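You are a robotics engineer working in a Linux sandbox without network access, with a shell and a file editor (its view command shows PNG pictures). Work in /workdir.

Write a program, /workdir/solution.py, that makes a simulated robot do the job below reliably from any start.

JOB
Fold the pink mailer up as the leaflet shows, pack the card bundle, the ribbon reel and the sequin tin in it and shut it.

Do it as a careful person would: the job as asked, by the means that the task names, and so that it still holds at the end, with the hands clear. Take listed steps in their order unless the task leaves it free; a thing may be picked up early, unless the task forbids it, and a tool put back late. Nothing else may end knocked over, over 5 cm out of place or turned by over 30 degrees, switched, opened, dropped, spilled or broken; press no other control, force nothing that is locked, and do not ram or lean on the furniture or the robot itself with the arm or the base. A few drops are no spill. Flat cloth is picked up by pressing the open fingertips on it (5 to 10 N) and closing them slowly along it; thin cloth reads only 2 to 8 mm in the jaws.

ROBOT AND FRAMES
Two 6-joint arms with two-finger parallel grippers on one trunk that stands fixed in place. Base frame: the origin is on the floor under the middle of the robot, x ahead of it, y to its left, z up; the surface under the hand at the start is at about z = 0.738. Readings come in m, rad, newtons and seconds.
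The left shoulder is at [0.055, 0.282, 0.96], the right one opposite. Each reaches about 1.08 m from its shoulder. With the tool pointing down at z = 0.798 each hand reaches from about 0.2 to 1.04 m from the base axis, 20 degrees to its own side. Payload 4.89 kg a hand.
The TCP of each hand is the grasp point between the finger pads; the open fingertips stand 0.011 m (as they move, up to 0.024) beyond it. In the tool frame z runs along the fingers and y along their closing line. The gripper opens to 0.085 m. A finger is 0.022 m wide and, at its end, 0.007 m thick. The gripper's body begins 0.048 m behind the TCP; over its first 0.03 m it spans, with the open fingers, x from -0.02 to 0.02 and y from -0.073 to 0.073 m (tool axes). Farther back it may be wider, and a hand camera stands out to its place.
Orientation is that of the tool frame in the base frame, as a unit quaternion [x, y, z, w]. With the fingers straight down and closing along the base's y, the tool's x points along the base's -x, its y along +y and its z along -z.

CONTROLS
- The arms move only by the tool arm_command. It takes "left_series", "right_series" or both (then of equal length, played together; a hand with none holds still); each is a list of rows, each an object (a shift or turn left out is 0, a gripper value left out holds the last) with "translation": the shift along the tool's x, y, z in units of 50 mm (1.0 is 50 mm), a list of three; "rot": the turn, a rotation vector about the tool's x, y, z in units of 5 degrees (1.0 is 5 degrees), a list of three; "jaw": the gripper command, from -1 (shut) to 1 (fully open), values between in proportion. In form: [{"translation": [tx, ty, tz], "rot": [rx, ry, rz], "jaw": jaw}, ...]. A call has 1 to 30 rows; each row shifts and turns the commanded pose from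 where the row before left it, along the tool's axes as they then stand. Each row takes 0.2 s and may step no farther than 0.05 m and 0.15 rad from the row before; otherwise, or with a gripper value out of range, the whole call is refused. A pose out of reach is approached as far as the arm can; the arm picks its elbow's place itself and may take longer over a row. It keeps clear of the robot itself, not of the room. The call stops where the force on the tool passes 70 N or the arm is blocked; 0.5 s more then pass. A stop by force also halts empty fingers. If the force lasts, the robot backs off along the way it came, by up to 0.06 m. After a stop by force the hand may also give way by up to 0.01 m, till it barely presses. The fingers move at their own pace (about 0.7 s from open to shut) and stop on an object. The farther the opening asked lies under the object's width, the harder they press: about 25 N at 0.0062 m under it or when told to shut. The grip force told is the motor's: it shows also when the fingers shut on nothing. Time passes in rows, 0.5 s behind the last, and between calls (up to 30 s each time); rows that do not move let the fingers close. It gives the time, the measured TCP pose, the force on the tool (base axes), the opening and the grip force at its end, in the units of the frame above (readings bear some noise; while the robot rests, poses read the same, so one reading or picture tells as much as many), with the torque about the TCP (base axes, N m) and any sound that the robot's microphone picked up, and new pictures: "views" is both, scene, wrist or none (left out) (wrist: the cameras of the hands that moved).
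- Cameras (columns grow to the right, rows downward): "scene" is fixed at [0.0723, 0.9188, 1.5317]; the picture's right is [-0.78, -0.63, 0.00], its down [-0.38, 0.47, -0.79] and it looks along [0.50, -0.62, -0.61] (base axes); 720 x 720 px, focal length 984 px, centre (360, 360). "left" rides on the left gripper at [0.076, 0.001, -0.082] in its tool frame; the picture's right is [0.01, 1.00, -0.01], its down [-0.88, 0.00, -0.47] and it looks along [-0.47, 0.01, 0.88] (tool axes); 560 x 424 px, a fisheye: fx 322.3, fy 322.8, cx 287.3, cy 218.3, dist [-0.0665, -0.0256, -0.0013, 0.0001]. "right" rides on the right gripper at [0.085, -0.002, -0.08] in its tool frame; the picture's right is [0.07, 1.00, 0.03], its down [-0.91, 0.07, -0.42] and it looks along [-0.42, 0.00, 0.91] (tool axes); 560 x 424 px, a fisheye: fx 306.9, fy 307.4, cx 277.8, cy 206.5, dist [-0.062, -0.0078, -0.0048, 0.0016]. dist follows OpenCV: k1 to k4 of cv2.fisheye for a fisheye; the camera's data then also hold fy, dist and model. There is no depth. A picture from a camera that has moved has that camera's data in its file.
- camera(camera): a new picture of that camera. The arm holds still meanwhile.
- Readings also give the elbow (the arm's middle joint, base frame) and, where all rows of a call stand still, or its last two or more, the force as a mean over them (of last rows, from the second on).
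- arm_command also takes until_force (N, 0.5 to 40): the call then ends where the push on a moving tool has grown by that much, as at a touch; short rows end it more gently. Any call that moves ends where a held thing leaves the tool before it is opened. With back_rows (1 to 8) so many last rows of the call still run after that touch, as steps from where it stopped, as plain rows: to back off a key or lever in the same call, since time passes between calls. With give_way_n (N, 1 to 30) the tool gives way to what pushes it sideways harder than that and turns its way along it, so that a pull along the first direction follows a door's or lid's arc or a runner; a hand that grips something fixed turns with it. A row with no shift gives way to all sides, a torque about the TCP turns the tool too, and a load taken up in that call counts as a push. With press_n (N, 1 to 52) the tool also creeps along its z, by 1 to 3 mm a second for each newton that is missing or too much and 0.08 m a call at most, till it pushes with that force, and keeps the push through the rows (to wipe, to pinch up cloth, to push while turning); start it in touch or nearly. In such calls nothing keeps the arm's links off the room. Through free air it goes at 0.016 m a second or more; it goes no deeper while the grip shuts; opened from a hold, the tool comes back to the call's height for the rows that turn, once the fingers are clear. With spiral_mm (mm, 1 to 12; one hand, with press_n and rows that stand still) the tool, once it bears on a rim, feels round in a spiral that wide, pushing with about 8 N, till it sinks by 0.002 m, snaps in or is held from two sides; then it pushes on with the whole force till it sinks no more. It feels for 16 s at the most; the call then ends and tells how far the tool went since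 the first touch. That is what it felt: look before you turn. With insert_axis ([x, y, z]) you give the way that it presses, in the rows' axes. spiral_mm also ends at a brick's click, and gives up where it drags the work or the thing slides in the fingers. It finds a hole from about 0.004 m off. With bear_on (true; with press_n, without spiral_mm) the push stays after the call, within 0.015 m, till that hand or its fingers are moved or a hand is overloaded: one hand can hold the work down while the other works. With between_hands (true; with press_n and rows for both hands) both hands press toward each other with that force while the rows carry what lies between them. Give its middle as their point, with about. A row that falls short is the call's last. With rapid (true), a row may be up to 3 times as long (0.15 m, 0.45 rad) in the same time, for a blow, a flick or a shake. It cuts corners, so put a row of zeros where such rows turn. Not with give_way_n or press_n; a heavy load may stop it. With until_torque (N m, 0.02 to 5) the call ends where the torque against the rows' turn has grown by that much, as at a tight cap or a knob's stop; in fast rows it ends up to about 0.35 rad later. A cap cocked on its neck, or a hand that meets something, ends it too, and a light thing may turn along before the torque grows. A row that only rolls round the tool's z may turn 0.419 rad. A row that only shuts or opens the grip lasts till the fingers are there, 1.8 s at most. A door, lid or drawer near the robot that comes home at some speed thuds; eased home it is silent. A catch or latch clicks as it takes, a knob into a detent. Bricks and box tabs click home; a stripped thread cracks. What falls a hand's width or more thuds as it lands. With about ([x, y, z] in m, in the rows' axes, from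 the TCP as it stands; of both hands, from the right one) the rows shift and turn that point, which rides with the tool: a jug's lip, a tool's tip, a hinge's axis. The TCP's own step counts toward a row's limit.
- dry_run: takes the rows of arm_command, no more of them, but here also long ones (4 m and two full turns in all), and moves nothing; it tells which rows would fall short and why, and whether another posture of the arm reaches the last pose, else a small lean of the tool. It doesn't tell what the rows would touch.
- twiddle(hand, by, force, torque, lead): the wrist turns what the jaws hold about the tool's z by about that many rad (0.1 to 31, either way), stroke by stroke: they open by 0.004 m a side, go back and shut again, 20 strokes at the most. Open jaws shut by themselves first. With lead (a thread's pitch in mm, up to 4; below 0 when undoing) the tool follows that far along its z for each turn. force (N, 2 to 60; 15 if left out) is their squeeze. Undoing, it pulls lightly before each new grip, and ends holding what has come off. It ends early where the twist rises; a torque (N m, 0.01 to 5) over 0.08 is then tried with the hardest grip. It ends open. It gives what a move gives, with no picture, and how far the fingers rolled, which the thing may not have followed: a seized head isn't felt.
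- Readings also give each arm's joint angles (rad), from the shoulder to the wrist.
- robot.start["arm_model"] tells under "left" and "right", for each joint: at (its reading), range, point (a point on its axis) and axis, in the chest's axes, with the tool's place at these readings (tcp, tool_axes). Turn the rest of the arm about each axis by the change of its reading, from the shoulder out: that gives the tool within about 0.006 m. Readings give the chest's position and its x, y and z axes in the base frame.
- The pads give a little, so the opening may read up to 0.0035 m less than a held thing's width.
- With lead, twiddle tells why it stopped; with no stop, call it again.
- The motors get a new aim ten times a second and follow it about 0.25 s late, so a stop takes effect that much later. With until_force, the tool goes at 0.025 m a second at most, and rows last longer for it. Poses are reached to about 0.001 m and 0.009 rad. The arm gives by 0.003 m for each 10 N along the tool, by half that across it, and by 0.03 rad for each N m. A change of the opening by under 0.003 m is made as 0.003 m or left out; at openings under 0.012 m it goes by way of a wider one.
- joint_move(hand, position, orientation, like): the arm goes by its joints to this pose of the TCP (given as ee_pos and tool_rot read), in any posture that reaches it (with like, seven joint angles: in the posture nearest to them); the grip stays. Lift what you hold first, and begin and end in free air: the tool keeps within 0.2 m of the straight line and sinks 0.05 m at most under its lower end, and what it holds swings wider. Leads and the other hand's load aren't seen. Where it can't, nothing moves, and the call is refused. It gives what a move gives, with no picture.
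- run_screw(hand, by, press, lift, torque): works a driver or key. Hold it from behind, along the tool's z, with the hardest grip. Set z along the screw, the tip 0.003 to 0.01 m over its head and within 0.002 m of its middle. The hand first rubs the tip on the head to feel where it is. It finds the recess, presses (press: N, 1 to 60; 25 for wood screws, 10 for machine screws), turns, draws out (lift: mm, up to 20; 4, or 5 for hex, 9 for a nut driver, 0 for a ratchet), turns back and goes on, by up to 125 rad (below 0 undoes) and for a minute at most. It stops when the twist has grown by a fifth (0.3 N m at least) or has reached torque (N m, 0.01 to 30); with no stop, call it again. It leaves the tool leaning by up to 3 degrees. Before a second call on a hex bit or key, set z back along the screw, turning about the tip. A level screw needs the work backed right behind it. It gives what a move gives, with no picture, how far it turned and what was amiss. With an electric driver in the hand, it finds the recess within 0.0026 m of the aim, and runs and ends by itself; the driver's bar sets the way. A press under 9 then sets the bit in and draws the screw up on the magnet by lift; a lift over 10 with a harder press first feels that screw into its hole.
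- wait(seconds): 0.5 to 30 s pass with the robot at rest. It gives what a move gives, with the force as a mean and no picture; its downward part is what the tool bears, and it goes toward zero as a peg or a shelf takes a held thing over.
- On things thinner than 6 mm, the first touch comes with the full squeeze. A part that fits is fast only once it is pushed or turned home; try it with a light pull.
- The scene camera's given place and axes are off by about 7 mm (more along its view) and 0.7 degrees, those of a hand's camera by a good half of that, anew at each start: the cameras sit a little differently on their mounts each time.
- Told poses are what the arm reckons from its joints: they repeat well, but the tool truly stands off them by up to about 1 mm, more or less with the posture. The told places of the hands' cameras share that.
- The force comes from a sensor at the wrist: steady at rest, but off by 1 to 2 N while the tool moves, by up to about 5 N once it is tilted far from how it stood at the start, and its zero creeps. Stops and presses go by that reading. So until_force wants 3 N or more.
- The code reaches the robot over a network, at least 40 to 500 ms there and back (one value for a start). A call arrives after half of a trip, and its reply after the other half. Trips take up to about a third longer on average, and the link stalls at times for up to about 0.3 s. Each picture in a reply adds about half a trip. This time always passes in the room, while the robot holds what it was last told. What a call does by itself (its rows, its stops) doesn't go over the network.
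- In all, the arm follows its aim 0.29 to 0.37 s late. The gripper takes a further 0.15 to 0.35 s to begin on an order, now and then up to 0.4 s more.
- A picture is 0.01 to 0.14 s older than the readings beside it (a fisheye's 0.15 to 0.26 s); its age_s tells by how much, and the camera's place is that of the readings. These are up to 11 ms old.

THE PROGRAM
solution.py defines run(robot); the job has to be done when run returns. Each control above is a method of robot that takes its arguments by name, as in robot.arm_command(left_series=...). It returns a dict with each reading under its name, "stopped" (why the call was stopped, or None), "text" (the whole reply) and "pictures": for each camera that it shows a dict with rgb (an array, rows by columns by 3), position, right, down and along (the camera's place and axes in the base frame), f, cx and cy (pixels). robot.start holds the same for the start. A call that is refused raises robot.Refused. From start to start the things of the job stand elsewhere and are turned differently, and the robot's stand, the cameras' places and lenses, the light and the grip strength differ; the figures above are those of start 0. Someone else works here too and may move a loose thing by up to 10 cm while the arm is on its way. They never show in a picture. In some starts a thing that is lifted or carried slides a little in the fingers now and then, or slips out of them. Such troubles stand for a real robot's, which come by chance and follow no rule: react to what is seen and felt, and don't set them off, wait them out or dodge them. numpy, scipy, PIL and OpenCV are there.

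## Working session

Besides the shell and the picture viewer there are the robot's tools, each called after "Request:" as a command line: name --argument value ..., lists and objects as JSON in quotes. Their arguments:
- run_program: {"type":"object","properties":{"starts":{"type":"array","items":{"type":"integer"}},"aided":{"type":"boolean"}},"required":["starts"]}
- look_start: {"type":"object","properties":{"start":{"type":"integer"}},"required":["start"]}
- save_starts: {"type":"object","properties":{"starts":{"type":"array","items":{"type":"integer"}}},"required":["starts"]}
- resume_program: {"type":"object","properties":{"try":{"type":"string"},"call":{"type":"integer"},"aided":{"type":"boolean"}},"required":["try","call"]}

Start 0 reads:
time: 0.0
left_ee_pos: [0.55, 0.268, 1.0389]
left_tool_rot: [-0.001, 1.0, 0.0, -0.001]
left_ft_force: [0.0, 0.0, 0.0]
left_wrist_torque: [0.0, 0.0, 0.0]
left_opening: 0.0853
left_finger_force: 0.0
left_joint angles: [0.037, 0.042, 0.0, 1.796, 1.836, 1.571, 0.038]
left_elbow: [0.077, 0.4122, 1.3851]
right_ee_pos: [0.5053, -0.2425, 1.0568]
right_tool_rot: [0.0, 1.0, 0.0, 0.0]
right_ft_force: [0.0, 0.0, 0.0]
right_wrist_torque: [0.0, 0.0, 0.0]
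right_opening: 0.0853
right_finger_force: 0.1
right_joint angles: [0.096, -0.052, 0.0, 1.843, 1.791, 1.571, 0.096]
right_elbow: [0.0368, -0.4151, 1.384]
chest position: [-0.0, -0.0, 0.9601]
chest axes: [[1.0, 0.0, 0.0], [0.0, 1.0, 0.0], [0.0, 0.0, 1.0]]
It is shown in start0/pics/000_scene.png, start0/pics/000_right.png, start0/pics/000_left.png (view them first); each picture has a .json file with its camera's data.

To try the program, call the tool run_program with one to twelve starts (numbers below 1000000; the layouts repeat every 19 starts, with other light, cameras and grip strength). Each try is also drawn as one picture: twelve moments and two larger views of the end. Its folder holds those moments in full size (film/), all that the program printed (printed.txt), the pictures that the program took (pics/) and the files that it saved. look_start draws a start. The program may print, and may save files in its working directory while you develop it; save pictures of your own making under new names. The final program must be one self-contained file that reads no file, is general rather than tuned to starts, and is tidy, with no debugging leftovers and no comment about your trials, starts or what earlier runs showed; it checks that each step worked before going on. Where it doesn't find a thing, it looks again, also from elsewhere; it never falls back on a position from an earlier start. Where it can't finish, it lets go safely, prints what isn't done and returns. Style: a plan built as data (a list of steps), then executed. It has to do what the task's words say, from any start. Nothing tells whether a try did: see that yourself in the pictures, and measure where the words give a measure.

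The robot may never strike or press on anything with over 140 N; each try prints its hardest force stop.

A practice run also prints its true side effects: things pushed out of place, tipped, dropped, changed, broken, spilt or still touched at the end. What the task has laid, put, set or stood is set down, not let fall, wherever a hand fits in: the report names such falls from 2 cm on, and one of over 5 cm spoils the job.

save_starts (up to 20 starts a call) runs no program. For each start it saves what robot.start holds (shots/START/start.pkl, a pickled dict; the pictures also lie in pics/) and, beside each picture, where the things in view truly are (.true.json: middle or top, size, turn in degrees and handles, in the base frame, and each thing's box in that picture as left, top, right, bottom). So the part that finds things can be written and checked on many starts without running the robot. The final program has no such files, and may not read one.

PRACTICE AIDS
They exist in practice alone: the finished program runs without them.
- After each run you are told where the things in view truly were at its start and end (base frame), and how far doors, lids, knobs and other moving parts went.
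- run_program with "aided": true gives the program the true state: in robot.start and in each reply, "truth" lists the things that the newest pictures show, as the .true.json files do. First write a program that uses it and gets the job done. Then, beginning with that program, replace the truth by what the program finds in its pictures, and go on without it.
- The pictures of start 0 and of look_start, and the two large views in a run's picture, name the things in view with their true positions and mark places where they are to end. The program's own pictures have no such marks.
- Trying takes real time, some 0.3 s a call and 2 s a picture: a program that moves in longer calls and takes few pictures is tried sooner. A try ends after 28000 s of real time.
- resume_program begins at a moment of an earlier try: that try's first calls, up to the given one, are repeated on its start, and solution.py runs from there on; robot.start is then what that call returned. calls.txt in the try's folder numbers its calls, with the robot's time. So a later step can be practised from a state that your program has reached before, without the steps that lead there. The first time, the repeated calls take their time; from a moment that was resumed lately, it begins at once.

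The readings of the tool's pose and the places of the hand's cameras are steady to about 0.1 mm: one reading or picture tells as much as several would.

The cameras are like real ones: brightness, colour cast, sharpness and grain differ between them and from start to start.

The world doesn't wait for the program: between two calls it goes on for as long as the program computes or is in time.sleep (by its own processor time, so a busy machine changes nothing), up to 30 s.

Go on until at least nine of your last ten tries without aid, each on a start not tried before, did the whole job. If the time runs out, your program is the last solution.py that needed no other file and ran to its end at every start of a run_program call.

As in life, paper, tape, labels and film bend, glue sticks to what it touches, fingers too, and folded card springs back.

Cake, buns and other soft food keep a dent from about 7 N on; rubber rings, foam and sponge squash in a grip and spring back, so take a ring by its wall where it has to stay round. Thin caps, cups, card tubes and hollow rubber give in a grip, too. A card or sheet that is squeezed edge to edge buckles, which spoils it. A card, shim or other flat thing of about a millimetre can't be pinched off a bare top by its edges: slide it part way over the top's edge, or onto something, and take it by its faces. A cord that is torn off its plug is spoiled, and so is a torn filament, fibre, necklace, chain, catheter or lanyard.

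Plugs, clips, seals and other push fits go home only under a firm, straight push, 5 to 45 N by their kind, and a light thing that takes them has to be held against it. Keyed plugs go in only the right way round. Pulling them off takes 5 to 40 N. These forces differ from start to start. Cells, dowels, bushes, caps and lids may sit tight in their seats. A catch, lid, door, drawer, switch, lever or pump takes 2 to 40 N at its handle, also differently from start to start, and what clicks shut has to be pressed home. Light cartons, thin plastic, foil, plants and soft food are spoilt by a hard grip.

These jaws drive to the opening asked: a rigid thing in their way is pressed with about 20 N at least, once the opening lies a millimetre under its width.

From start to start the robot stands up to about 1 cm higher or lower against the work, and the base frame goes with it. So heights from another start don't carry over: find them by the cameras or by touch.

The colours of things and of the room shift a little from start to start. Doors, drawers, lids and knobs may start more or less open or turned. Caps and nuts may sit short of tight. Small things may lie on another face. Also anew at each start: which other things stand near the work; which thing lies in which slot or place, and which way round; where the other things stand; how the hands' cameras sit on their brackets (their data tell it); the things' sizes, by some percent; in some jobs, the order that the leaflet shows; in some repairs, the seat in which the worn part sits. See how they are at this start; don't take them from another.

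```bash
cd /workdir; ls -laR . | head -50; cat start0/pics/*.json; nproc; free -g; python3 -c "import cv2,scipy,numpy;print(cv2.__version__,scipy.__version__,numpy.__version__)"
```

```text
.:
total 16
drwxr-xr-x  4 agent agent 4096 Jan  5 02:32 .
drwxr-xr-x 22 root  root  4096 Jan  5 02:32 ..
drwxr-xr-x  2 agent agent 4096 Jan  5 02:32 pics
drwxr-xr-x  3 agent agent 4096 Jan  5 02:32 start0

./pics:
total 8
drwxr-xr-x 2 agent agent 4096 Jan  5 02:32 .
drwxr-xr-x 4 agent agent 4096 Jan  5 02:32 ..

./start0:
total 12
drwxr-xr-x 3 agent agent 4096 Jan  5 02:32 .
drwxr-xr-x 4 agent agent 4096 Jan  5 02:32 ..
drwxr-xr-x 2 agent agent 4096 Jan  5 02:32 pics

./start0/pics:
total 1484
drwxr-xr-x 2 agent agent   4096 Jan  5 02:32 .
drwxr-xr-x 3 agent agent   4096 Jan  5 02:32 ..
-rw-r--r-- 1 agent agent    276 Jan  1  1970 000_left.json
-rw-r--r-- 1 agent agent 343627 Jan  1  1970 000_left.png
-rw-r--r-- 1 agent agent    277 Jan  1  1970 000_right.json
-rw-r--r-- 1 agent agent 375049 Jan  1  1970 000_right.png
-rw-r--r-- 1 agent agent    199 Jan  1  1970 000_scene.json
-rw-r--r-- 1 agent agent 776716 Jan  1  1970 000_scene.png
{"position": [0.4735, 0.2692, 1.1204], "right": [-0.0086, 0.9999, 0.0066], "down": [0.8864, 0.0045, 0.4629], "along": [0.4629, 0.0098, -0.8864], "f": 322.3, "cx": 287.3, "cy": 218.3, "fy": 322.8, "dist": [-0.0665, -0.0256, -0.0013, 0.0001], "model": "fisheye", "age_s": 0.175}{"position": [0.4213, -0.2445, 1.1374], "right": [-0.0689, 0.9972, -0.0285], "down": [0.9073, 0.0745, 0.4138], "along": [0.4148, 0.0026, -0.9099], "f": 306.9, "cx": 277.8, "cy": 206.5, "fy": 307.4, "dist": [-0.062, -0.0078, -0.0048, 0.0016], "model": "fisheye", "age_s": 0.215}{"position": [0.0723, 0.9188, 1.5317], "right": [-0.7789, -0.6271, 0.0], "down": [-0.3814, 0.4738, -0.7938],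 "along": [0.4978, -0.6183, -0.6082], "f": 984.3, "cx": 360.0, "cy": 360.0, "age_s": 0.131}2
               total        used        free      shared  buff/cache   available
Mem:               3           0           3           0           0           3
Swap:              0           0           0
4.12.0 1.16.1 2.3.5
```

View /workdir/start0/pics/000_scene.png

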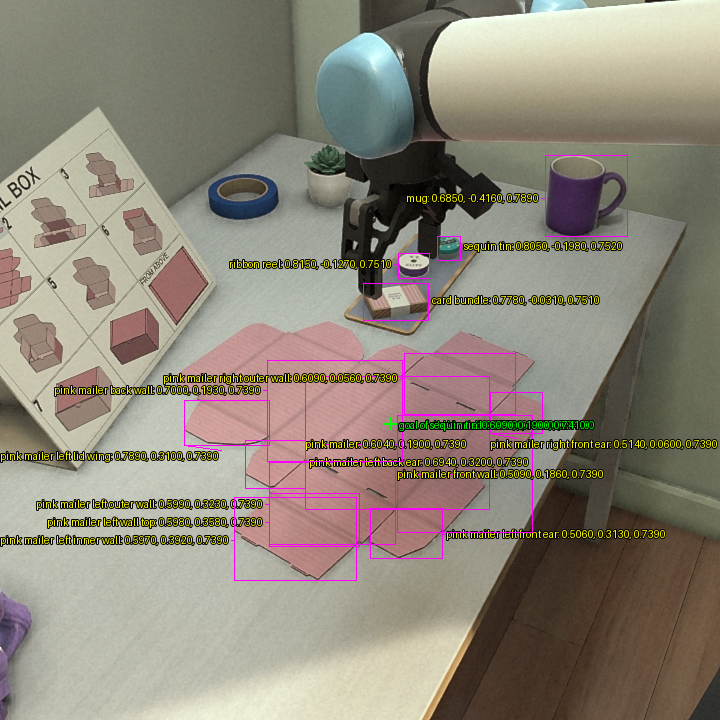

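View /workdir/start0/pics/000_right.png

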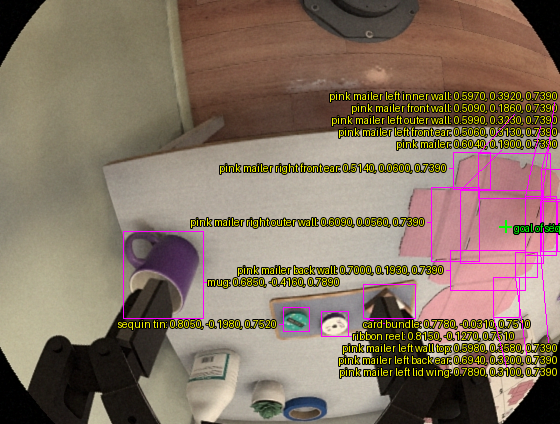

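View /workdir/start0/pics/000_left.png

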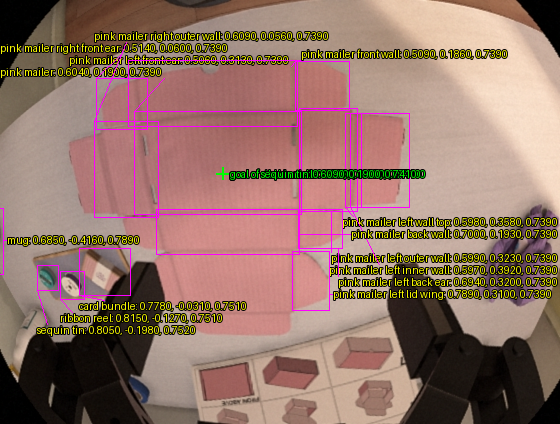

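Request:
save_starts --starts '[0,1,2,3,4,5,6,7,8,9,10,11,12,13,14,15,16,17,18]'

```text
shots/0: start.pkl, pics/000_scene.true.json, pics/000_right.true.json, pics/000_left.true.json
shots/1: start.pkl, pics/000_scene.true.json, pics/000_right.true.json, pics/000_left.true.json
shots/2: start.pkl, pics/000_scene.true.json, pics/000_right.true.json, pics/000_left.true.json
shots/3: start.pkl, pics/000_scene.true.json, pics/000_right.true.json, pics/000_left.true.json
shots/4: start.pkl, pics/000_scene.true.json, pics/000_right.true.json, pics/000_left.true.json
shots/5: start.pkl, pics/000_scene.true.json, pics/000_right.true.json, pics/000_left.true.json
shots/6: start.pkl, pics/000_scene.true.json, pics/000_right.true.json, pics/000_left.true.json
shots/7: start.pkl, pics/000_scene.true.json, pics/000_right.true.json, pics/000_left.true.json
shots/8: start.pkl, pics/000_scene.true.json, pics/000_right.true.json, pics/000_left.true.json
shots/9: start.pkl, pics/000_scene.true.json, pics/000_right.true.json, pics/000_left.true.json
shots/10: start.pkl, pics/000_scene.true.json, pics/000_right.true.json, pics/000_left.true.json
shots/11: start.pkl, pics/000_scene.true.json, pics/000_right.true.json, pics/000_left.true.json
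shots/12: start.pkl, pics/000_scene.true.json, pics/000_right.true.json, pics/000_left.true.json
shots/13: start.pkl, pics/000_scene.true.json, pics/000_right.true.json, pics/000_left.true.json
shots/14: start.pkl, pics/000_scene.true.json, pics/000_right.true.json, pics/000_left.true.json
shots/15: start.pkl, pics/000_scene.true.json, pics/000_right.true.json, pics/000_left.true.json
shots/16: start.pkl, pics/000_scene.true.json, pics/000_right.true.json, pics/000_left.true.json
shots/17: start.pkl, pics/000_scene.true.json, pics/000_right.true.json, pics/000_left.true.json
shots/18: start.pkl, pics/000_scene.true.json, pics/000_right.true.json, pics/000_left.true.json
```

```bash
cd /workdir; ls -R shots | head -30; cat shots/0/pics/*scene*.true.json
```

```text
shots:
0
1
10
11
12
13
14
15
16
17
18
2
3
4
5
6
7
8
9

shots/0:
pics
start.pkl

shots/0/pics:
000_left.json
000_left.png
000_left.true.json
000_right.json
{"time_s": 0.0, "things": [{"name": "pink mailer", "centre": [0.604, 0.19, 0.739], "size": [0.203, 0.128, 0.003], "yaw": -88.0, "tilt": 0, "foot_top_z": [0.738, 0.741], "box": [305, 376, 489, 509]}, {"name": "card bundle", "centre": [0.778, -0.031, 0.751], "size": [0.081, 0.052, 0.016], "yaw": 53.0, "tilt": 0, "foot_top_z": [0.743, 0.76], "box": [363, 283, 428, 320]}, {"name": "pink mailer inside", "top": [0.609, 0.19, 0.741], "size": [0.159, 0.101], "yaw": -88.0}, {"name": "ribbon reel", "centre": [0.815, -0.127, 0.751], "size": [0.046, 0.046, 0.016], "yaw": 34.0, "tilt": 0, "foot_top_z": [0.743, 0.759], "box": [398, 253, 429, 278]}, {"name": "sequin tin", "centre": [0.805, -0.198, 0.752], "size": [0.044, 0.044, 0.018], "yaw": -122.0, "tilt": 0, "foot_top_z": [0.743, 0.761], "box": [437, 236, 460, 260]}, {"name": "pink mailer left front ear", "centre": [0.506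, 0.313, 0.739], "handles": [[0.508, 0.336, 0.739]], "moves": "turns", "axis": [1.0, 0.03, 0.0], "pivot": [0.505, 0.285, 0.739], "now": -0.0, "shut_open": [90.0, 0.0], "box": [370, 508, 442, 558]}, {"name": "pink mailer left outer wall", "centre": [0.599, 0.323, 0.739], "moves": "turns", "axis": [1.0, 0.03, 0.0], "pivot": [0.6, 0.292, 0.739], "now": 0.0, "shut_open": [90.0, 0.0], "box": [269, 462, 395, 544]}, {"name": "pink mailer front wall", "centre": [0.509, 0.186, 0.739], "moves": "turns", "axis": [-0.03, 1.0, 0.0], "pivot": [0.54, 0.188, 0.739], "now": 0.0, "shut_open": [90.0, 0.0], "box": [397, 415, 532, 532]}, {"name": "pink mailer left wall top", "centre": [0.598, 0.358, 0.739], "moves": "turns", "axis": [1.0, 0.03, 0.0], "pivot": [0.598, 0.354, 0.739], "now": 0.0, "shut_open": [90.0, 0.0], "box": [269, 493, 359, 546]}, {"name": "pink mailer left inner wall", "centre": [0.597, 0.392, 0.739], "handles": [[0.596, 0.415, 0.739]], "moves": "turns", "axis": [1.0, 0.03, 0.0], "pivot": [0.598, 0.361, 0.739], "now": 0.0, "shut_open": [90.0, 0.0], "box": [234, 497, 356, 580]}, {"name": "pink mailer left back ear", "centre": [0.694, 0.32, 0.739], "handles": [[0.69, 0.342, 0.739]], "moves": "turns", "axis": [1.0, 0.03, 0.0], "pivot": [0.696, 0.292, 0.739], "now": 0.0, "shut_open": [90.0, 0.0], "box": [245, 440, 305, 488]}, {"name": "pink mailer back wall", "centre": [0.7, 0.193, 0.739], "moves": "turns", "axis": [0.03, -1.0, 0.0], "pivot": [0.668, 0.192, 0.739], "now": -0.0, "shut_open": [90.0, 0.0], "box": [267, 360, 402, 461]}, {"name": "pink mailer right front ear", "centre": [0.514, 0.06, 0.739], "handles": [[0.518, 0.038, 0.739]], "moves": "turns", "axis": [-1.0, -0.03, 0.0], "pivot": [0.512, 0.088, 0.739], "now": -0.0, "shut_open": [90.0, 0.0], "box": [490, 392, 542,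 433]}, {"name": "pink mailer right outer wall", "centre": [0.609, 0.056, 0.739], "moves": "turns", "axis": [-1.0, -0.03, 0.0], "pivot": [0.608, 0.088, 0.739], "now": 0.0, "shut_open": [90.0, 0.0], "box": [404, 353, 515, 414]}, {"name": "mug", "centre": [0.685, -0.416, 0.789], "size": [0.125, 0.084, 0.103], "yaw": -142.0, "tilt": 0, "foot_top_z": [0.738, 0.84], "handles": [[0.639, -0.452, 0.798]], "box": [545, 155, 627, 236]}, {"name": "pink mailer left lid wing", "centre": [0.789, 0.31, 0.739], "handles": [[0.801, 0.333, 0.739]], "moves": "turns", "axis": [1.0, 0.03, 0.0], "pivot": [0.788, 0.287, 0.739], "now": 0.0, "shut_open": [90.0, 0.0], "box": [184, 400, 269, 445]}]}
```

```bash
cd /workdir; python3 -c "
import json,glob,pickle
for s in [0,1,2]:
    seen={}
    for c in ['scene','left','right']:
        for t in json.load(open(f'shots/{s}/pics/000_{c}.true.json'))['things']:
            t.pop('box',None); seen[t['name']]=t
    for k in sorted(seen): print(seen[k])
    print()
for s in range(19):
    seen={}
    for c in ['scene','left','right']:
        for t in json.load(open(f'shots/{s}/pics/000_{c}.true.json'))['things']:
            t.pop('box',None); seen[t['name']]=t
    print(s,[(k,v['centre'],v['size'],v['yaw']) for k,v in seen.items() if 'size' in v and 'centre' in v])
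d=pickle.load(open('shots/0/start.pkl','rb'))
for k,v in d.items():
    if k!='pictures': print(k,v)
print({k:(v if k!='rgb' else v.shape) for k,v in d['pictures']['left'].items()})
"
python3 -c "
from PIL import Image
ims=[Image.open(f'/workdir/shots/{s}/pics/000_scene.png') for s in range(19)]
for j in range(0,19,6):
    W=Image.new('RGB',(720*3,720*2))
    for i,im in enumerate(ims[j:j+6]): W.paste(im,(i%3*720,i//3*720))
    W.save(f'/workdir/pics/sheet{j//6}.png')
"
```

```text
{'name': 'card bundle', 'centre': [0.778, -0.031, 0.751], 'size': [0.081, 0.052, 0.016], 'yaw': 53.0, 'tilt': 0, 'foot_top_z': [0.743, 0.76]}
{'name': 'mug', 'centre': [0.685, -0.416, 0.789], 'size': [0.125, 0.084, 0.103], 'yaw': -142.0, 'tilt': 0, 'foot_top_z': [0.738, 0.84], 'handles': [[0.639, -0.452, 0.798]]}
{'name': 'pink mailer', 'centre': [0.604, 0.19, 0.739], 'size': [0.203, 0.128, 0.003], 'yaw': -88.0, 'tilt': 0, 'foot_top_z': [0.738, 0.741]}
{'name': 'pink mailer back wall', 'centre': [0.7, 0.193, 0.739], 'moves': 'turns', 'axis': [0.03, -1.0, 0.0], 'pivot': [0.668, 0.192, 0.739], 'now': -0.0, 'shut_open': [90.0, 0.0]}
{'name': 'pink mailer front wall', 'centre': [0.509, 0.186, 0.739], 'moves': 'turns', 'axis': [-0.03, 1.0, 0.0], 'pivot': [0.54, 0.188, 0.739], 'now': 0.0, 'shut_open': [90.0, 0.0]}
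{'name': 'pink mailer inside', 'top': [0.609, 0.19, 0.741], 'size': [0.159, 0.101], 'yaw': -88.0}
{'name': 'pink mailer left back ear', 'centre': [0.694, 0.32, 0.739], 'handles': [[0.69, 0.342, 0.739]], 'moves': 'turns', 'axis': [1.0, 0.03, 0.0], 'pivot': [0.696, 0.292, 0.739], 'now': 0.0, 'shut_open': [90.0, 0.0]}
{'name': 'pink mailer left front ear', 'centre': [0.506, 0.313, 0.739], 'handles': [[0.508, 0.336, 0.739]], 'moves': 'turns', 'axis': [1.0, 0.03, 0.0], 'pivot': [0.505, 0.285, 0.739], 'now': -0.0, 'shut_open': [90.0, 0.0]}
{'name': 'pink mailer left inner wall', 'centre': [0.597, 0.392, 0.739], 'handles': [[0.596, 0.415, 0.739]], 'moves': 'turns', 'axis': [1.0, 0.03, 0.0], 'pivot': [0.598, 0.361, 0.739], 'now': 0.0, 'shut_open': [90.0, 0.0]}
{'name': 'pink mailer left lid wing', 'centre': [0.789, 0.31, 0.739], 'handles': [[0.801, 0.333, 0.739]], 'moves': 'turns', 'axis': [1.0, 0.03, 0.0], 'pivot': [0.788, 0.287, 0.739], 'now': 0.0, 'shut_open': [90.0, 0.0]}
{'name': 'pink mailer left outer wall', 'centre': [0.599, 0.323, 0.739], 'moves': 'turns', 'axis': [1.0, 0.03, 0.0], 'pivot': [0.6, 0.292, 0.739], 'now': 0.0, 'shut_open': [90.0, 0.0]}
{'name': 'pink mailer left wall top', 'centre': [0.598, 0.358, 0.739], 'moves': 'turns', 'axis': [1.0, 0.03, 0.0], 'pivot': [0.598, 0.354, 0.739], 'now': 0.0, 'shut_open': [90.0, 0.0]}
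{'name': 'pink mailer right front ear', 'centre': [0.514, 0.06, 0.739], 'handles': [[0.518, 0.038, 0.739]], 'moves': 'turns', 'axis': [-1.0, -0.03, 0.0], 'pivot': [0.512, 0.088, 0.739], 'now': -0.0, 'shut_open': [90.0, 0.0]}
{'name': 'pink mailer right outer wall', 'centre': [0.609, 0.056, 0.739], 'moves': 'turns', 'axis': [-1.0, -0.03, 0.0], 'pivot': [0.608, 0.088, 0.739], 'now': 0.0, 'shut_open': [90.0, 0.0]}
{'name': 'ribbon reel', 'centre': [0.815, -0.127, 0.751], 'size': [0.046, 0.046, 0.016], 'yaw': 34.0, 'tilt': 0, 'foot_top_z': [0.743, 0.759]}
{'name': 'sequin tin', 'centre': [0.805, -0.198, 0.752], 'size': [0.044, 0.044, 0.018], 'yaw': -122.0, 'tilt': 0, 'foot_top_z': [0.743, 0.761]}

{'name': 'card bundle', 'centre': [0.943, -0.098, 0.745], 'size': [0.079, 0.051, 0.016], 'yaw': 109.0, 'tilt': 0, 'foot_top_z': [0.737, 0.753]}
{'name': 'mug', 'centre': [0.82, -0.369, 0.777], 'size': [0.113, 0.076, 0.093], 'yaw': 90.0, 'tilt': 0, 'foot_top_z': [0.731, 0.824], 'handles': [[0.82, -0.317, 0.785]]}
{'name': 'pink mailer', 'centre': [0.638, 0.174, 0.732], 'size': [0.187, 0.126, 0.003], 'yaw': -88.0, 'tilt': 0, 'foot_top_z': [0.731, 0.734]}
{'name': 'pink mailer back wall', 'centre': [0.732, 0.178, 0.732], 'moves': 'turns', 'axis': [0.04, -1.0, 0.0], 'pivot': [0.701, 0.177, 0.732], 'now': -0.0, 'shut_open': [90.0, 0.0]}
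{'name': 'pink mailer front wall', 'centre': [0.544, 0.171, 0.732], 'moves': 'turns', 'axis': [-0.04, 1.0, 0.0], 'pivot': [0.575, 0.172, 0.732], 'now': 0.0, 'shut_open': [90.0, 0.0]}
{'name': 'pink mailer inside', 'top': [0.642, 0.175, 0.734], 'size': [0.142, 0.099], 'yaw': -88.0}
{'name': 'pink mailer left back ear', 'centre': [0.726, 0.296, 0.732], 'handles': [[0.722, 0.318, 0.732]], 'moves': 'turns', 'axis': [1.0, 0.04, 0.0], 'pivot': [0.729, 0.268, 0.732], 'now': 0.0, 'shut_open': [90.0, 0.0]}
{'name': 'pink mailer left front ear', 'centre': [0.54, 0.289, 0.732], 'handles': [[0.542, 0.311, 0.732]], 'moves': 'turns', 'axis': [1.0, 0.04, 0.0], 'pivot': [0.539, 0.261, 0.732], 'now': -0.0, 'shut_open': [90.0, 0.0]}
{'name': 'pink mailer left inner wall', 'centre': [0.63, 0.368, 0.732], 'handles': [[0.629, 0.391, 0.732]], 'moves': 'turns', 'axis': [1.0, 0.04, 0.0], 'pivot': [0.631, 0.337, 0.732], 'now': 0.0, 'shut_open': [90.0, 0.0]}
{'name': 'pink mailer left lid wing', 'centre': [0.821, 0.287, 0.732], 'handles': [[0.832, 0.31, 0.732]], 'moves': 'turns', 'axis': [1.0, 0.04, 0.0], 'pivot': [0.82, 0.264, 0.732], 'now': 0.0, 'shut_open': [90.0, 0.0]}
{'name': 'pink mailer left outer wall', 'centre': [0.633, 0.299, 0.732], 'moves': 'turns', 'axis': [1.0, 0.04, 0.0], 'pivot': [0.634, 0.268, 0.732], 'now': 0.0, 'shut_open': [90.0, 0.0]}
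{'name': 'pink mailer left wall top', 'centre': [0.631, 0.334, 0.732], 'moves': 'turns', 'axis': [1.0, 0.04, 0.0], 'pivot': [0.631, 0.33, 0.732], 'now': 0.0, 'shut_open': [90.0, 0.0]}
{'name': 'pink mailer right front ear', 'centre': [0.549, 0.053, 0.732], 'handles': [[0.553, 0.031, 0.732]], 'moves': 'turns', 'axis': [-1.0, -0.04, 0.0], 'pivot': [0.546, 0.081, 0.732], 'now': -0.0, 'shut_open': [90.0, 0.0]}
{'name': 'pink mailer right outer wall', 'centre': [0.643, 0.05, 0.732], 'moves': 'turns', 'axis': [-1.0, -0.04, 0.0], 'pivot': [0.641, 0.081, 0.732], 'now': 0.0, 'shut_open': [90.0, 0.0]}
{'name': 'ribbon reel', 'centre': [0.853, -0.16, 0.745], 'size': [0.047, 0.047, 0.016], 'yaw': -77.0, 'tilt': 0, 'foot_top_z': [0.737, 0.753]}
{'name': 'sequin tin', 'centre': [0.769, -0.195, 0.746], 'size': [0.046, 0.046, 0.018], 'yaw': -14.0, 'tilt': 0, 'foot_top_z': [0.737, 0.755]}

{'name': 'card bundle', 'centre': [0.891, -0.161, 0.745], 'size': [0.082, 0.053, 0.016], 'yaw': 95.0, 'tilt': 0, 'foot_top_z': [0.737, 0.753]}
{'name': 'gift board', 'centre': [0.805, -0.212, 0.734], 'size': [0.115, 0.289, 0.006], 'yaw': -67.0, 'tilt': 0, 'foot_top_z': [0.731, 0.737]}
{'name': 'pink mailer', 'centre': [0.71, 0.214, 0.732], 'size': [0.193, 0.123, 0.003], 'yaw': -90.0, 'tilt': 0, 'foot_top_z': [0.731, 0.734]}
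{'name': 'pink mailer back wall', 'centre': [0.809, 0.214, 0.732], 'moves': 'turns', 'axis': [0.0, -1.0, 0.0], 'pivot': [0.772, 0.214, 0.732], 'now': -0.0, 'shut_open': [90.0, 0.0]}
{'name': 'pink mailer front wall', 'centre': [0.611, 0.214, 0.732], 'moves': 'turns', 'axis': [0.0, 1.0, 0.0], 'pivot': [0.648, 0.214, 0.732], 'now': 0.0, 'shut_open': [90.0, 0.0]}
{'name': 'pink mailer inside', 'top': [0.714, 0.214, 0.734], 'size': [0.148, 0.096], 'yaw': -90.0}
{'name': 'pink mailer left back ear', 'centre': [0.808, 0.335, 0.732], 'handles': [[0.803, 0.356, 0.732]], 'moves': 'turns', 'axis': [1.0, 0.0, 0.0], 'pivot': [0.81, 0.307, 0.732], 'now': 0.0, 'shut_open': [90.0, 0.0]}
{'name': 'pink mailer left front ear', 'centre': [0.612, 0.335, 0.732], 'handles': [[0.617, 0.356, 0.732]], 'moves': 'turns', 'axis': [1.0, 0.0, 0.0], 'pivot': [0.61, 0.307, 0.732], 'now': -0.0, 'shut_open': [90.0, 0.0]}
{'name': 'pink mailer left inner wall', 'centre': [0.71, 0.429, 0.732], 'handles': [[0.71, 0.458, 0.732]], 'moves': 'turns', 'axis': [1.0, 0.0, 0.0], 'pivot': [0.71, 0.392, 0.732], 'now': 0.0, 'shut_open': [90.0, 0.0]}
{'name': 'pink mailer left outer wall', 'centre': [0.71, 0.348, 0.732], 'moves': 'turns', 'axis': [1.0, 0.0, 0.0], 'pivot': [0.71, 0.311, 0.732], 'now': 0.0, 'shut_open': [90.0, 0.0]}
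{'name': 'pink mailer left wall top', 'centre': [0.71, 0.389, 0.732], 'moves': 'turns', 'axis': [1.0, 0.0, 0.0], 'pivot': [0.71, 0.385, 0.732], 'now': 0.0, 'shut_open': [90.0, 0.0]}
{'name': 'pink mailer right front ear', 'centre': [0.613, 0.093, 0.732], 'handles': [[0.617, 0.072, 0.732]], 'moves': 'turns', 'axis': [-1.0, 0.0, 0.0], 'pivot': [0.61, 0.121, 0.732], 'now': -0.0, 'shut_open': [90.0, 0.0]}
{'name': 'pink mailer right outer wall', 'centre': [0.71, 0.08, 0.732], 'moves': 'turns', 'axis': [-1.0, 0.0, 0.0], 'pivot': [0.71, 0.118, 0.732], 'now': 0.0, 'shut_open': [90.0, 0.0]}
{'name': 'pink mailer right wall top', 'centre': [0.71, 0.039, 0.732], 'moves': 'turns', 'axis': [-1.0, 0.0, 0.0], 'pivot': [0.71, 0.043, 0.732], 'now': 0.0, 'shut_open': [90.0, 0.0]}
{'name': 'ribbon reel', 'centre': [0.813, -0.196, 0.745], 'size': [0.053, 0.053, 0.016], 'yaw': -13.0, 'tilt': 0, 'foot_top_z': [0.737, 0.754]}
{'name': 'sequin tin', 'centre': [0.71, -0.234, 0.745], 'size': [0.047, 0.047, 0.016], 'yaw': 104.0, 'tilt': 0, 'foot_top_z': [0.737, 0.754]}

0 [('pink mailer', [0.604, 0.19, 0.739], [0.203, 0.128, 0.003], -88.0), ('card bundle', [0.778, -0.031, 0.751], [0.081, 0.052, 0.016], 53.0), ('ribbon reel', [0.815, -0.127, 0.751], [0.046, 0.046, 0.016], 34.0), ('sequin tin', [0.805, -0.198, 0.752], [0.044, 0.044, 0.018], -122.0), ('mug', [0.685, -0.416, 0.789], [0.125, 0.084, 0.103], -142.0)]
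1 [('pink mailer', [0.638, 0.174, 0.732], [0.187, 0.126, 0.003], -88.0), ('card bundle', [0.943, -0.098, 0.745], [0.079, 0.051, 0.016], 109.0), ('ribbon reel', [0.853, -0.16, 0.745], [0.047, 0.047, 0.016], -77.0), ('sequin tin', [0.769, -0.195, 0.746], [0.046, 0.046, 0.018], -14.0), ('mug', [0.82, -0.369, 0.777], [0.113, 0.076, 0.093], 90.0)]
2 [('pink mailer', [0.71, 0.214, 0.732], [0.193, 0.123, 0.003], -90.0), ('card bundle', [0.891, -0.161, 0.745], [0.082, 0.053, 0.016], 95.0), ('ribbon reel', [0.813, -0.196, 0.745], [0.053, 0.053, 0.016], -13.0), ('sequin tin', [0.71, -0.234, 0.745], [0.047, 0.047, 0.016], 104.0), ('gift board', [0.805, -0.212, 0.734], [0.115, 0.289, 0.006], -67.0)]
3 [('pink mailer', [0.538, 0.064, 0.736], [0.184, 0.125, 0.003], -61.0), ('card bundle', [0.646, -0.23, 0.748], [0.087, 0.056, 0.016], -26.0), ('ribbon reel', [0.536, -0.227, 0.75], [0.047, 0.047, 0.018], 12.0), ('sequin tin', [0.477, -0.177, 0.749], [0.049, 0.049, 0.017], -37.0), ('succulent', [0.744, -0.431, 0.789], [0.091, 0.091, 0.109], -11.0)]
4 [('pink mailer', [0.427, 0.22, 0.737], [0.182, 0.12, 0.003], -91.0), ('card bundle', [0.549, -0.02, 0.749], [0.088, 0.057, 0.016], -155.0), ('ribbon reel', [0.465, -0.154, 0.75], [0.047, 0.047, 0.017], 173.0), ('sequin tin', [0.479, -0.085, 0.75], [0.047, 0.047, 0.017], 118.0), ('succulent', [0.661, -0.274, 0.79], [0.086, 0.086, 0.108], -88.0), ('leaflet', [0.872, 0.336, 0.868], [0.42, 0.193, 0.265], -78.0), ('gift board', [0.506, -0.085, 0.738], [0.105, 0.257, 0.006], -34.0)]
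5 [('pink mailer', [0.68, 0.247, 0.749], [0.2, 0.12, 0.003], -62.0), ('card bundle', [0.692, -0.067, 0.762], [0.085, 0.055, 0.017], -132.0), ('ribbon reel', [0.711, -0.169, 0.761], [0.053, 0.053, 0.016], -129.0), ('sequin tin', [0.747, -0.246, 0.762], [0.045, 0.045, 0.017], 8.0), ('gift board', [0.715, -0.138, 0.75], [0.111, 0.284, 0.006], 12.0), ('spray bottle', [0.979, -0.277, 0.882], [0.111, 0.058, 0.27], 144.0)]
6 [('pink mailer', [0.759, 0.197, 0.736], [0.198, 0.124, 0.003], -49.0), ('card bundle', [0.807, -0.258, 0.75], [0.091, 0.059, 0.018], 98.0), ('ribbon reel', [0.798, -0.156, 0.749], [0.049, 0.049, 0.017], 10.0), ('sequin tin', [0.792, -0.072, 0.749], [0.046, 0.046, 0.017], 93.0), ('gift board', [0.806, -0.187, 0.738], [0.11, 0.269, 0.006], -169.0)]
7 [('pink mailer', [0.572, 0.375, 0.747], [0.21, 0.123, 0.003], -79.0), ('card bundle', [0.802, 0.029, 0.759], [0.086, 0.056, 0.016], 18.0), ('ribbon reel', [0.878, 0.078, 0.76], [0.048, 0.048, 0.018], 160.0), ('sequin tin', [0.944, 0.097, 0.759], [0.043, 0.043, 0.016], 147.0)]
8 [('pink mailer', [0.469, 0.07, 0.74], [0.194, 0.116, 0.003], -79.0), ('card bundle', [0.516, -0.324, 0.753], [0.081, 0.053, 0.017], -117.0), ('ribbon reel', [0.424, -0.329, 0.754], [0.053, 0.053, 0.018], 4.0), ('sequin tin', [0.338, -0.295, 0.754], [0.044, 0.044, 0.018], -88.0), ('succulent', [0.654, -0.473, 0.787], [0.082, 0.082, 0.097], 73.0), ('gift board', [0.449, -0.323, 0.742], [0.103, 0.263, 0.006], -95.0), ('mug', [0.806, -0.366, 0.788], [0.12, 0.081, 0.099], -77.0)]
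9 [('pink mailer', [0.516, 0.183, 0.75], [0.206, 0.116, 0.003], -123.0), ('card bundle', [0.715, -0.134, 0.764], [0.078, 0.051, 0.018], -173.0), ('ribbon reel', [0.633, -0.157, 0.763], [0.053, 0.053, 0.017], -31.0), ('sequin tin', [0.554, -0.205, 0.762], [0.048, 0.048, 0.016], 148.0), ('spray bottle', [0.6, -0.451, 0.883], [0.111, 0.058, 0.27], -71.0), ('mug', [0.752, -0.367, 0.794], [0.112, 0.075, 0.092], 167.0), ('gift board', [0.654, -0.173, 0.752], [0.113, 0.259, 0.006], -69.0)]
10 [('pink mailer', [0.436, 0.124, 0.751], [0.202, 0.113, 0.003], -139.0), ('card bundle', [0.562, -0.266, 0.764], [0.08, 0.052, 0.017], -124.0), ('ribbon reel', [0.472, -0.284, 0.763], [0.052, 0.052, 0.016], -80.0), ('sequin tin', [0.416, -0.243, 0.764], [0.048, 0.048, 0.017], 75.0), ('mug', [0.527, -0.47, 0.8], [0.122, 0.082, 0.1], -4.0), ('masking tape', [0.92, -0.331, 0.762], [0.109, 0.109, 0.024], 113.0), ('gift board', [0.496, -0.262, 0.753], [0.116, 0.254, 0.006], -94.0)]
11 [('pink mailer', [0.531, 0.099, 0.748], [0.209, 0.129, 0.003], -157.0), ('card bundle', [0.615, -0.301, 0.761], [0.088, 0.057, 0.016], 137.0), ('ribbon reel', [0.518, -0.309, 0.762], [0.047, 0.047, 0.018], 140.0), ('sequin tin', [0.455, -0.292, 0.761], [0.046, 0.046, 0.016], -78.0), ('gift board', [0.539, -0.309, 0.75], [0.116, 0.25, 0.006], -85.0)]
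12 [('pink mailer', [0.573, 0.204, 0.737], [0.21, 0.119, 0.003], -77.0), ('card bundle', [0.732, -0.002, 0.75], [0.088, 0.057, 0.016], 84.0), ('ribbon reel', [0.771, -0.108, 0.75], [0.052, 0.052, 0.017], 51.0), ('sequin tin', [0.8, -0.171, 0.751], [0.049, 0.049, 0.018], 123.0), ('succulent', [0.697, -0.345, 0.788], [0.084, 0.084, 0.104], -59.0)]
13 [('pink mailer', [0.544, 0.122, 0.736], [0.197, 0.118, 0.003], -63.0), ('card bundle', [0.428, -0.094, 0.748], [0.091, 0.059, 0.016], -57.0), ('ribbon reel', [0.464, -0.178, 0.748], [0.05, 0.05, 0.017], -126.0), ('sequin tin', [0.476, -0.238, 0.748], [0.045, 0.045, 0.016], -109.0)]
14 [('pink mailer', [0.395, 0.271, 0.75], [0.188, 0.125, 0.003], -69.0), ('card bundle', [0.564, -0.06, 0.763], [0.085, 0.055, 0.016], -156.0), ('ribbon reel', [0.655, -0.066, 0.763], [0.052, 0.052, 0.018], 161.0), ('sequin tin', [0.733, -0.036, 0.763], [0.044, 0.044, 0.017], 161.0), ('gift board', [0.64, -0.045, 0.751], [0.116, 0.283, 0.006], 107.0)]
15 [('pink mailer', [0.504, 0.094, 0.739], [0.202, 0.124, 0.003], -90.0), ('card bundle', [0.706, -0.159, 0.752], [0.083, 0.053, 0.016], -104.0), ('ribbon reel', [0.586, -0.272, 0.752], [0.052, 0.052, 0.016], -3.0), ('sequin tin', [0.614, -0.202, 0.752], [0.048, 0.048, 0.017], 159.0), ('spray bottle', [0.855, -0.37, 0.872], [0.111, 0.058, 0.27], 133.0), ('mug', [0.588, -0.513, 0.785], [0.116, 0.078, 0.095], 166.0), ('gift board', [0.644, -0.21, 0.74], [0.111, 0.265, 0.006], -43.0)]
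16 [('pink mailer', [0.507, 0.2, 0.746], [0.19, 0.117, 0.003], -71.0), ('card bundle', [0.655, -0.055, 0.759], [0.082, 0.053, 0.017], 82.0), ('ribbon reel', [0.72, -0.134, 0.76], [0.048, 0.048, 0.018], 19.0), ('sequin tin', [0.779, -0.162, 0.759], [0.045, 0.045, 0.017], -41.0), ('gift board', [0.705, -0.113, 0.748], [0.115, 0.251, 0.006], 41.0)]
17 [('pink mailer', [0.65, 0.255, 0.746], [0.211, 0.128, 0.003], -105.0), ('card bundle', [0.633, -0.109, 0.758], [0.084, 0.054, 0.017], -4.0), ('ribbon reel', [0.704, -0.177, 0.758], [0.051, 0.051, 0.016], -29.0), ('sequin tin', [0.728, -0.243, 0.759], [0.045, 0.045, 0.017], -137.0), ('gift board', [0.686, -0.174, 0.747], [0.111, 0.274, 0.006], 39.0), ('succulent', [0.968, -0.255, 0.801], [0.082, 0.082, 0.113], 18.0)]
18 [('pink mailer', [0.514, 0.072, 0.741], [0.185, 0.12, 0.003], -60.0), ('card bundle', [0.381, -0.342, 0.754], [0.088, 0.057, 0.017], 20.0), ('ribbon reel', [0.481, -0.284, 0.755], [0.053, 0.053, 0.018], 174.0), ('sequin tin', [0.549, -0.317, 0.755], [0.043, 0.043, 0.018], -80.0), ('mug', [0.715, -0.477, 0.788], [0.118, 0.08, 0.097], 125.0), ('gift board', [0.462, -0.313, 0.743], [0.107, 0.279, 0.006], 100.0)]
stopped None
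text time: 0.0
left_ee_pos: [0.55, 0.268, 1.0389]
left_tool_rot: [-0.001, 1.0, 0.0, -0.001]
left_ft_force: [0.0, 0.0, 0.0]
left_wrist_torque: [0.0, 0.0, 0.0]
left_opening: 0.0853
left_finger_force: 0.0
left_joint angles: [0.037, 0.042, 0.0, 1.796, 1.836, 1.571, 0.038]
left_elbow: [0.077, 0.4122, 1.3851]
right_ee_pos: [0.5053, -0.2425, 1.0568]
right_tool_rot: [0.0, 1.0, 0.0, 0.0]
right_ft_force: [0.0, 0.0, 0.0]
right_wrist_torque: [0.0, 0.0, 0.0]
right_opening: 0.0853
right_finger_force: 0.1
right_joint angles: [0.096, -0.052, 0.0, 1.843, 1.791, 1.571, 0.096]
right_elbow: [0.0368, -0.4151, 1.384]
chest position: [-0.0, -0.0, 0.9601]
chest axes: [[1.0, 0.0, 0.0], [0.0, 1.0, 0.0], [0.0, 0.0, 1.0]]
time 0.0
left_ee_pos [0.55, 0.268, 1.0389]
left_tool_rot [-0.001, 1.0, 0.0, -0.001]
left_ft_force [0.0, 0.0, 0.0]
left_wrist_torque [0.0, 0.0, 0.0]
left_opening 0.0853
left_finger_force 0.0
left_joint angles [0.037, 0.042, 0.0, 1.796, 1.836, 1.571, 0.038]
left_elbow [0.077, 0.4122, 1.3851]
right_ee_pos [0.5053, -0.2425, 1.0568]
right_tool_rot [0.0, 1.0, 0.0, 0.0]
right_ft_force [0.0, 0.0, 0.0]
right_wrist_torque [0.0, 0.0, 0.0]
right_opening 0.0853
right_finger_force 0.1
right_joint angles [0.096, -0.052, 0.0, 1.843, 1.791, 1.571, 0.096]
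right_elbow [0.0368, -0.4151, 1.384]
chest position [-0.0, -0.0, 0.9601]
chest axes [[1.0, 0.0, 0.0], [0.0, 1.0, 0.0], [0.0, 0.0, 1.0]]
arm_model {'left': {'at': [0.03683, 0.04136, 0.0, 1.79647, 1.83661, 1.57062, 0.0391], 'range': [[-2.96706, 2.96706], [-1.65806, 1.95477], [0.0, 0.0], [0.03491, 2.86234], [-1.15192, 4.76475], [-2.96706, 2.96706], [-3.05433, 3.05433]], 'point': [[0.06, 0.42, 0.0], [0.0549, 0.2821, 0.0], [0.0549, 0.2821, 0.0], [0.0773, 0.4124, 0.4246], [0.4551, 0.3984, 0.3212], [0.4505, 0.2715, 0.3212], [0.5503, 0.2678, 0.2211]], 'axis': [[0.0, 0.0, -1.0], [0.0369, 0.9993, 0.0], [0.0, 0.0, 0.0], [0.0369, 0.9993, 0.0], [-0.0369, -0.9993, 0.0], [0.9993, -0.0369, -0.0011], [0.0011, 0.0001, 1.0]], 'slides': [False, False, False, False, False, False, False], 'tcp': [0.5501, 0.2678, 0.0791], 'tool_axes': [[-1.0, -0.0022, 0.0011], [-0.0022, 1.0, -0.0001], [-0.0011, -0.0001, -1.0]]}, 'right': {'at': [0.09617, -0.05201, 0.0, 1.84289, 1.79036, 1.5708, 0.09634], 'range': [[-2.96706, 2.96706], [-1.65806, 1.95477], [0.0, 0.0], [0.03491, 2.86234], [-1.15192, 4.76475], [-2.96706, 2.96706], [-3.05433, 3.05433]], 'point': [[0.06, -0.42, 0.0], [0.0468, -0.2826, 0.0], [0.0468, -0.2826, 0.0], [0.0373, -0.4152, 0.4244], [0.4181, -0.3784, 0.3389], [0.4059, -0.252, 0.3389], [0.5054, -0.2424, 0.2388]], 'axis': [[0.0, 0.0, 1.0], [-0.096, 0.9954, 0.0], [0.0, 0.0, 0.0], [-0.096, 0.9954, 0.0], [0.096, -0.9954, 0.0], [-0.9954, -0.096, 0.0005], [-0.0005, 0.0, -1.0]], 'slides': [False, False, False, False, False, False, False], 'tcp': [0.5053, -0.2424, 0.0968], 'tool_axes': [[-1.0, 0.0002, 0.0005], [0.0002, 1.0, 0.0], [-0.0005, 0.0, -1.0]]}}
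{'position': array([0.4735, 0.2692, 1.1204]), 'right': array([-0.0086,  0.9999,  0.0066]), 'down': array([0.8864, 0.0045, 0.4629]), 'along': array([ 0.4629,  0.0098, -0.8864]), 'f': 322.3, 'cx': 287.3, 'cy': 218.3, 'fy': 322.8, 'dist': array([-0.0665, -0.0256, -0.0013,  0.0001]), 'model': 'fisheye', 'age_s': 0.175, 'rgb': (424, 560, 3)}
```

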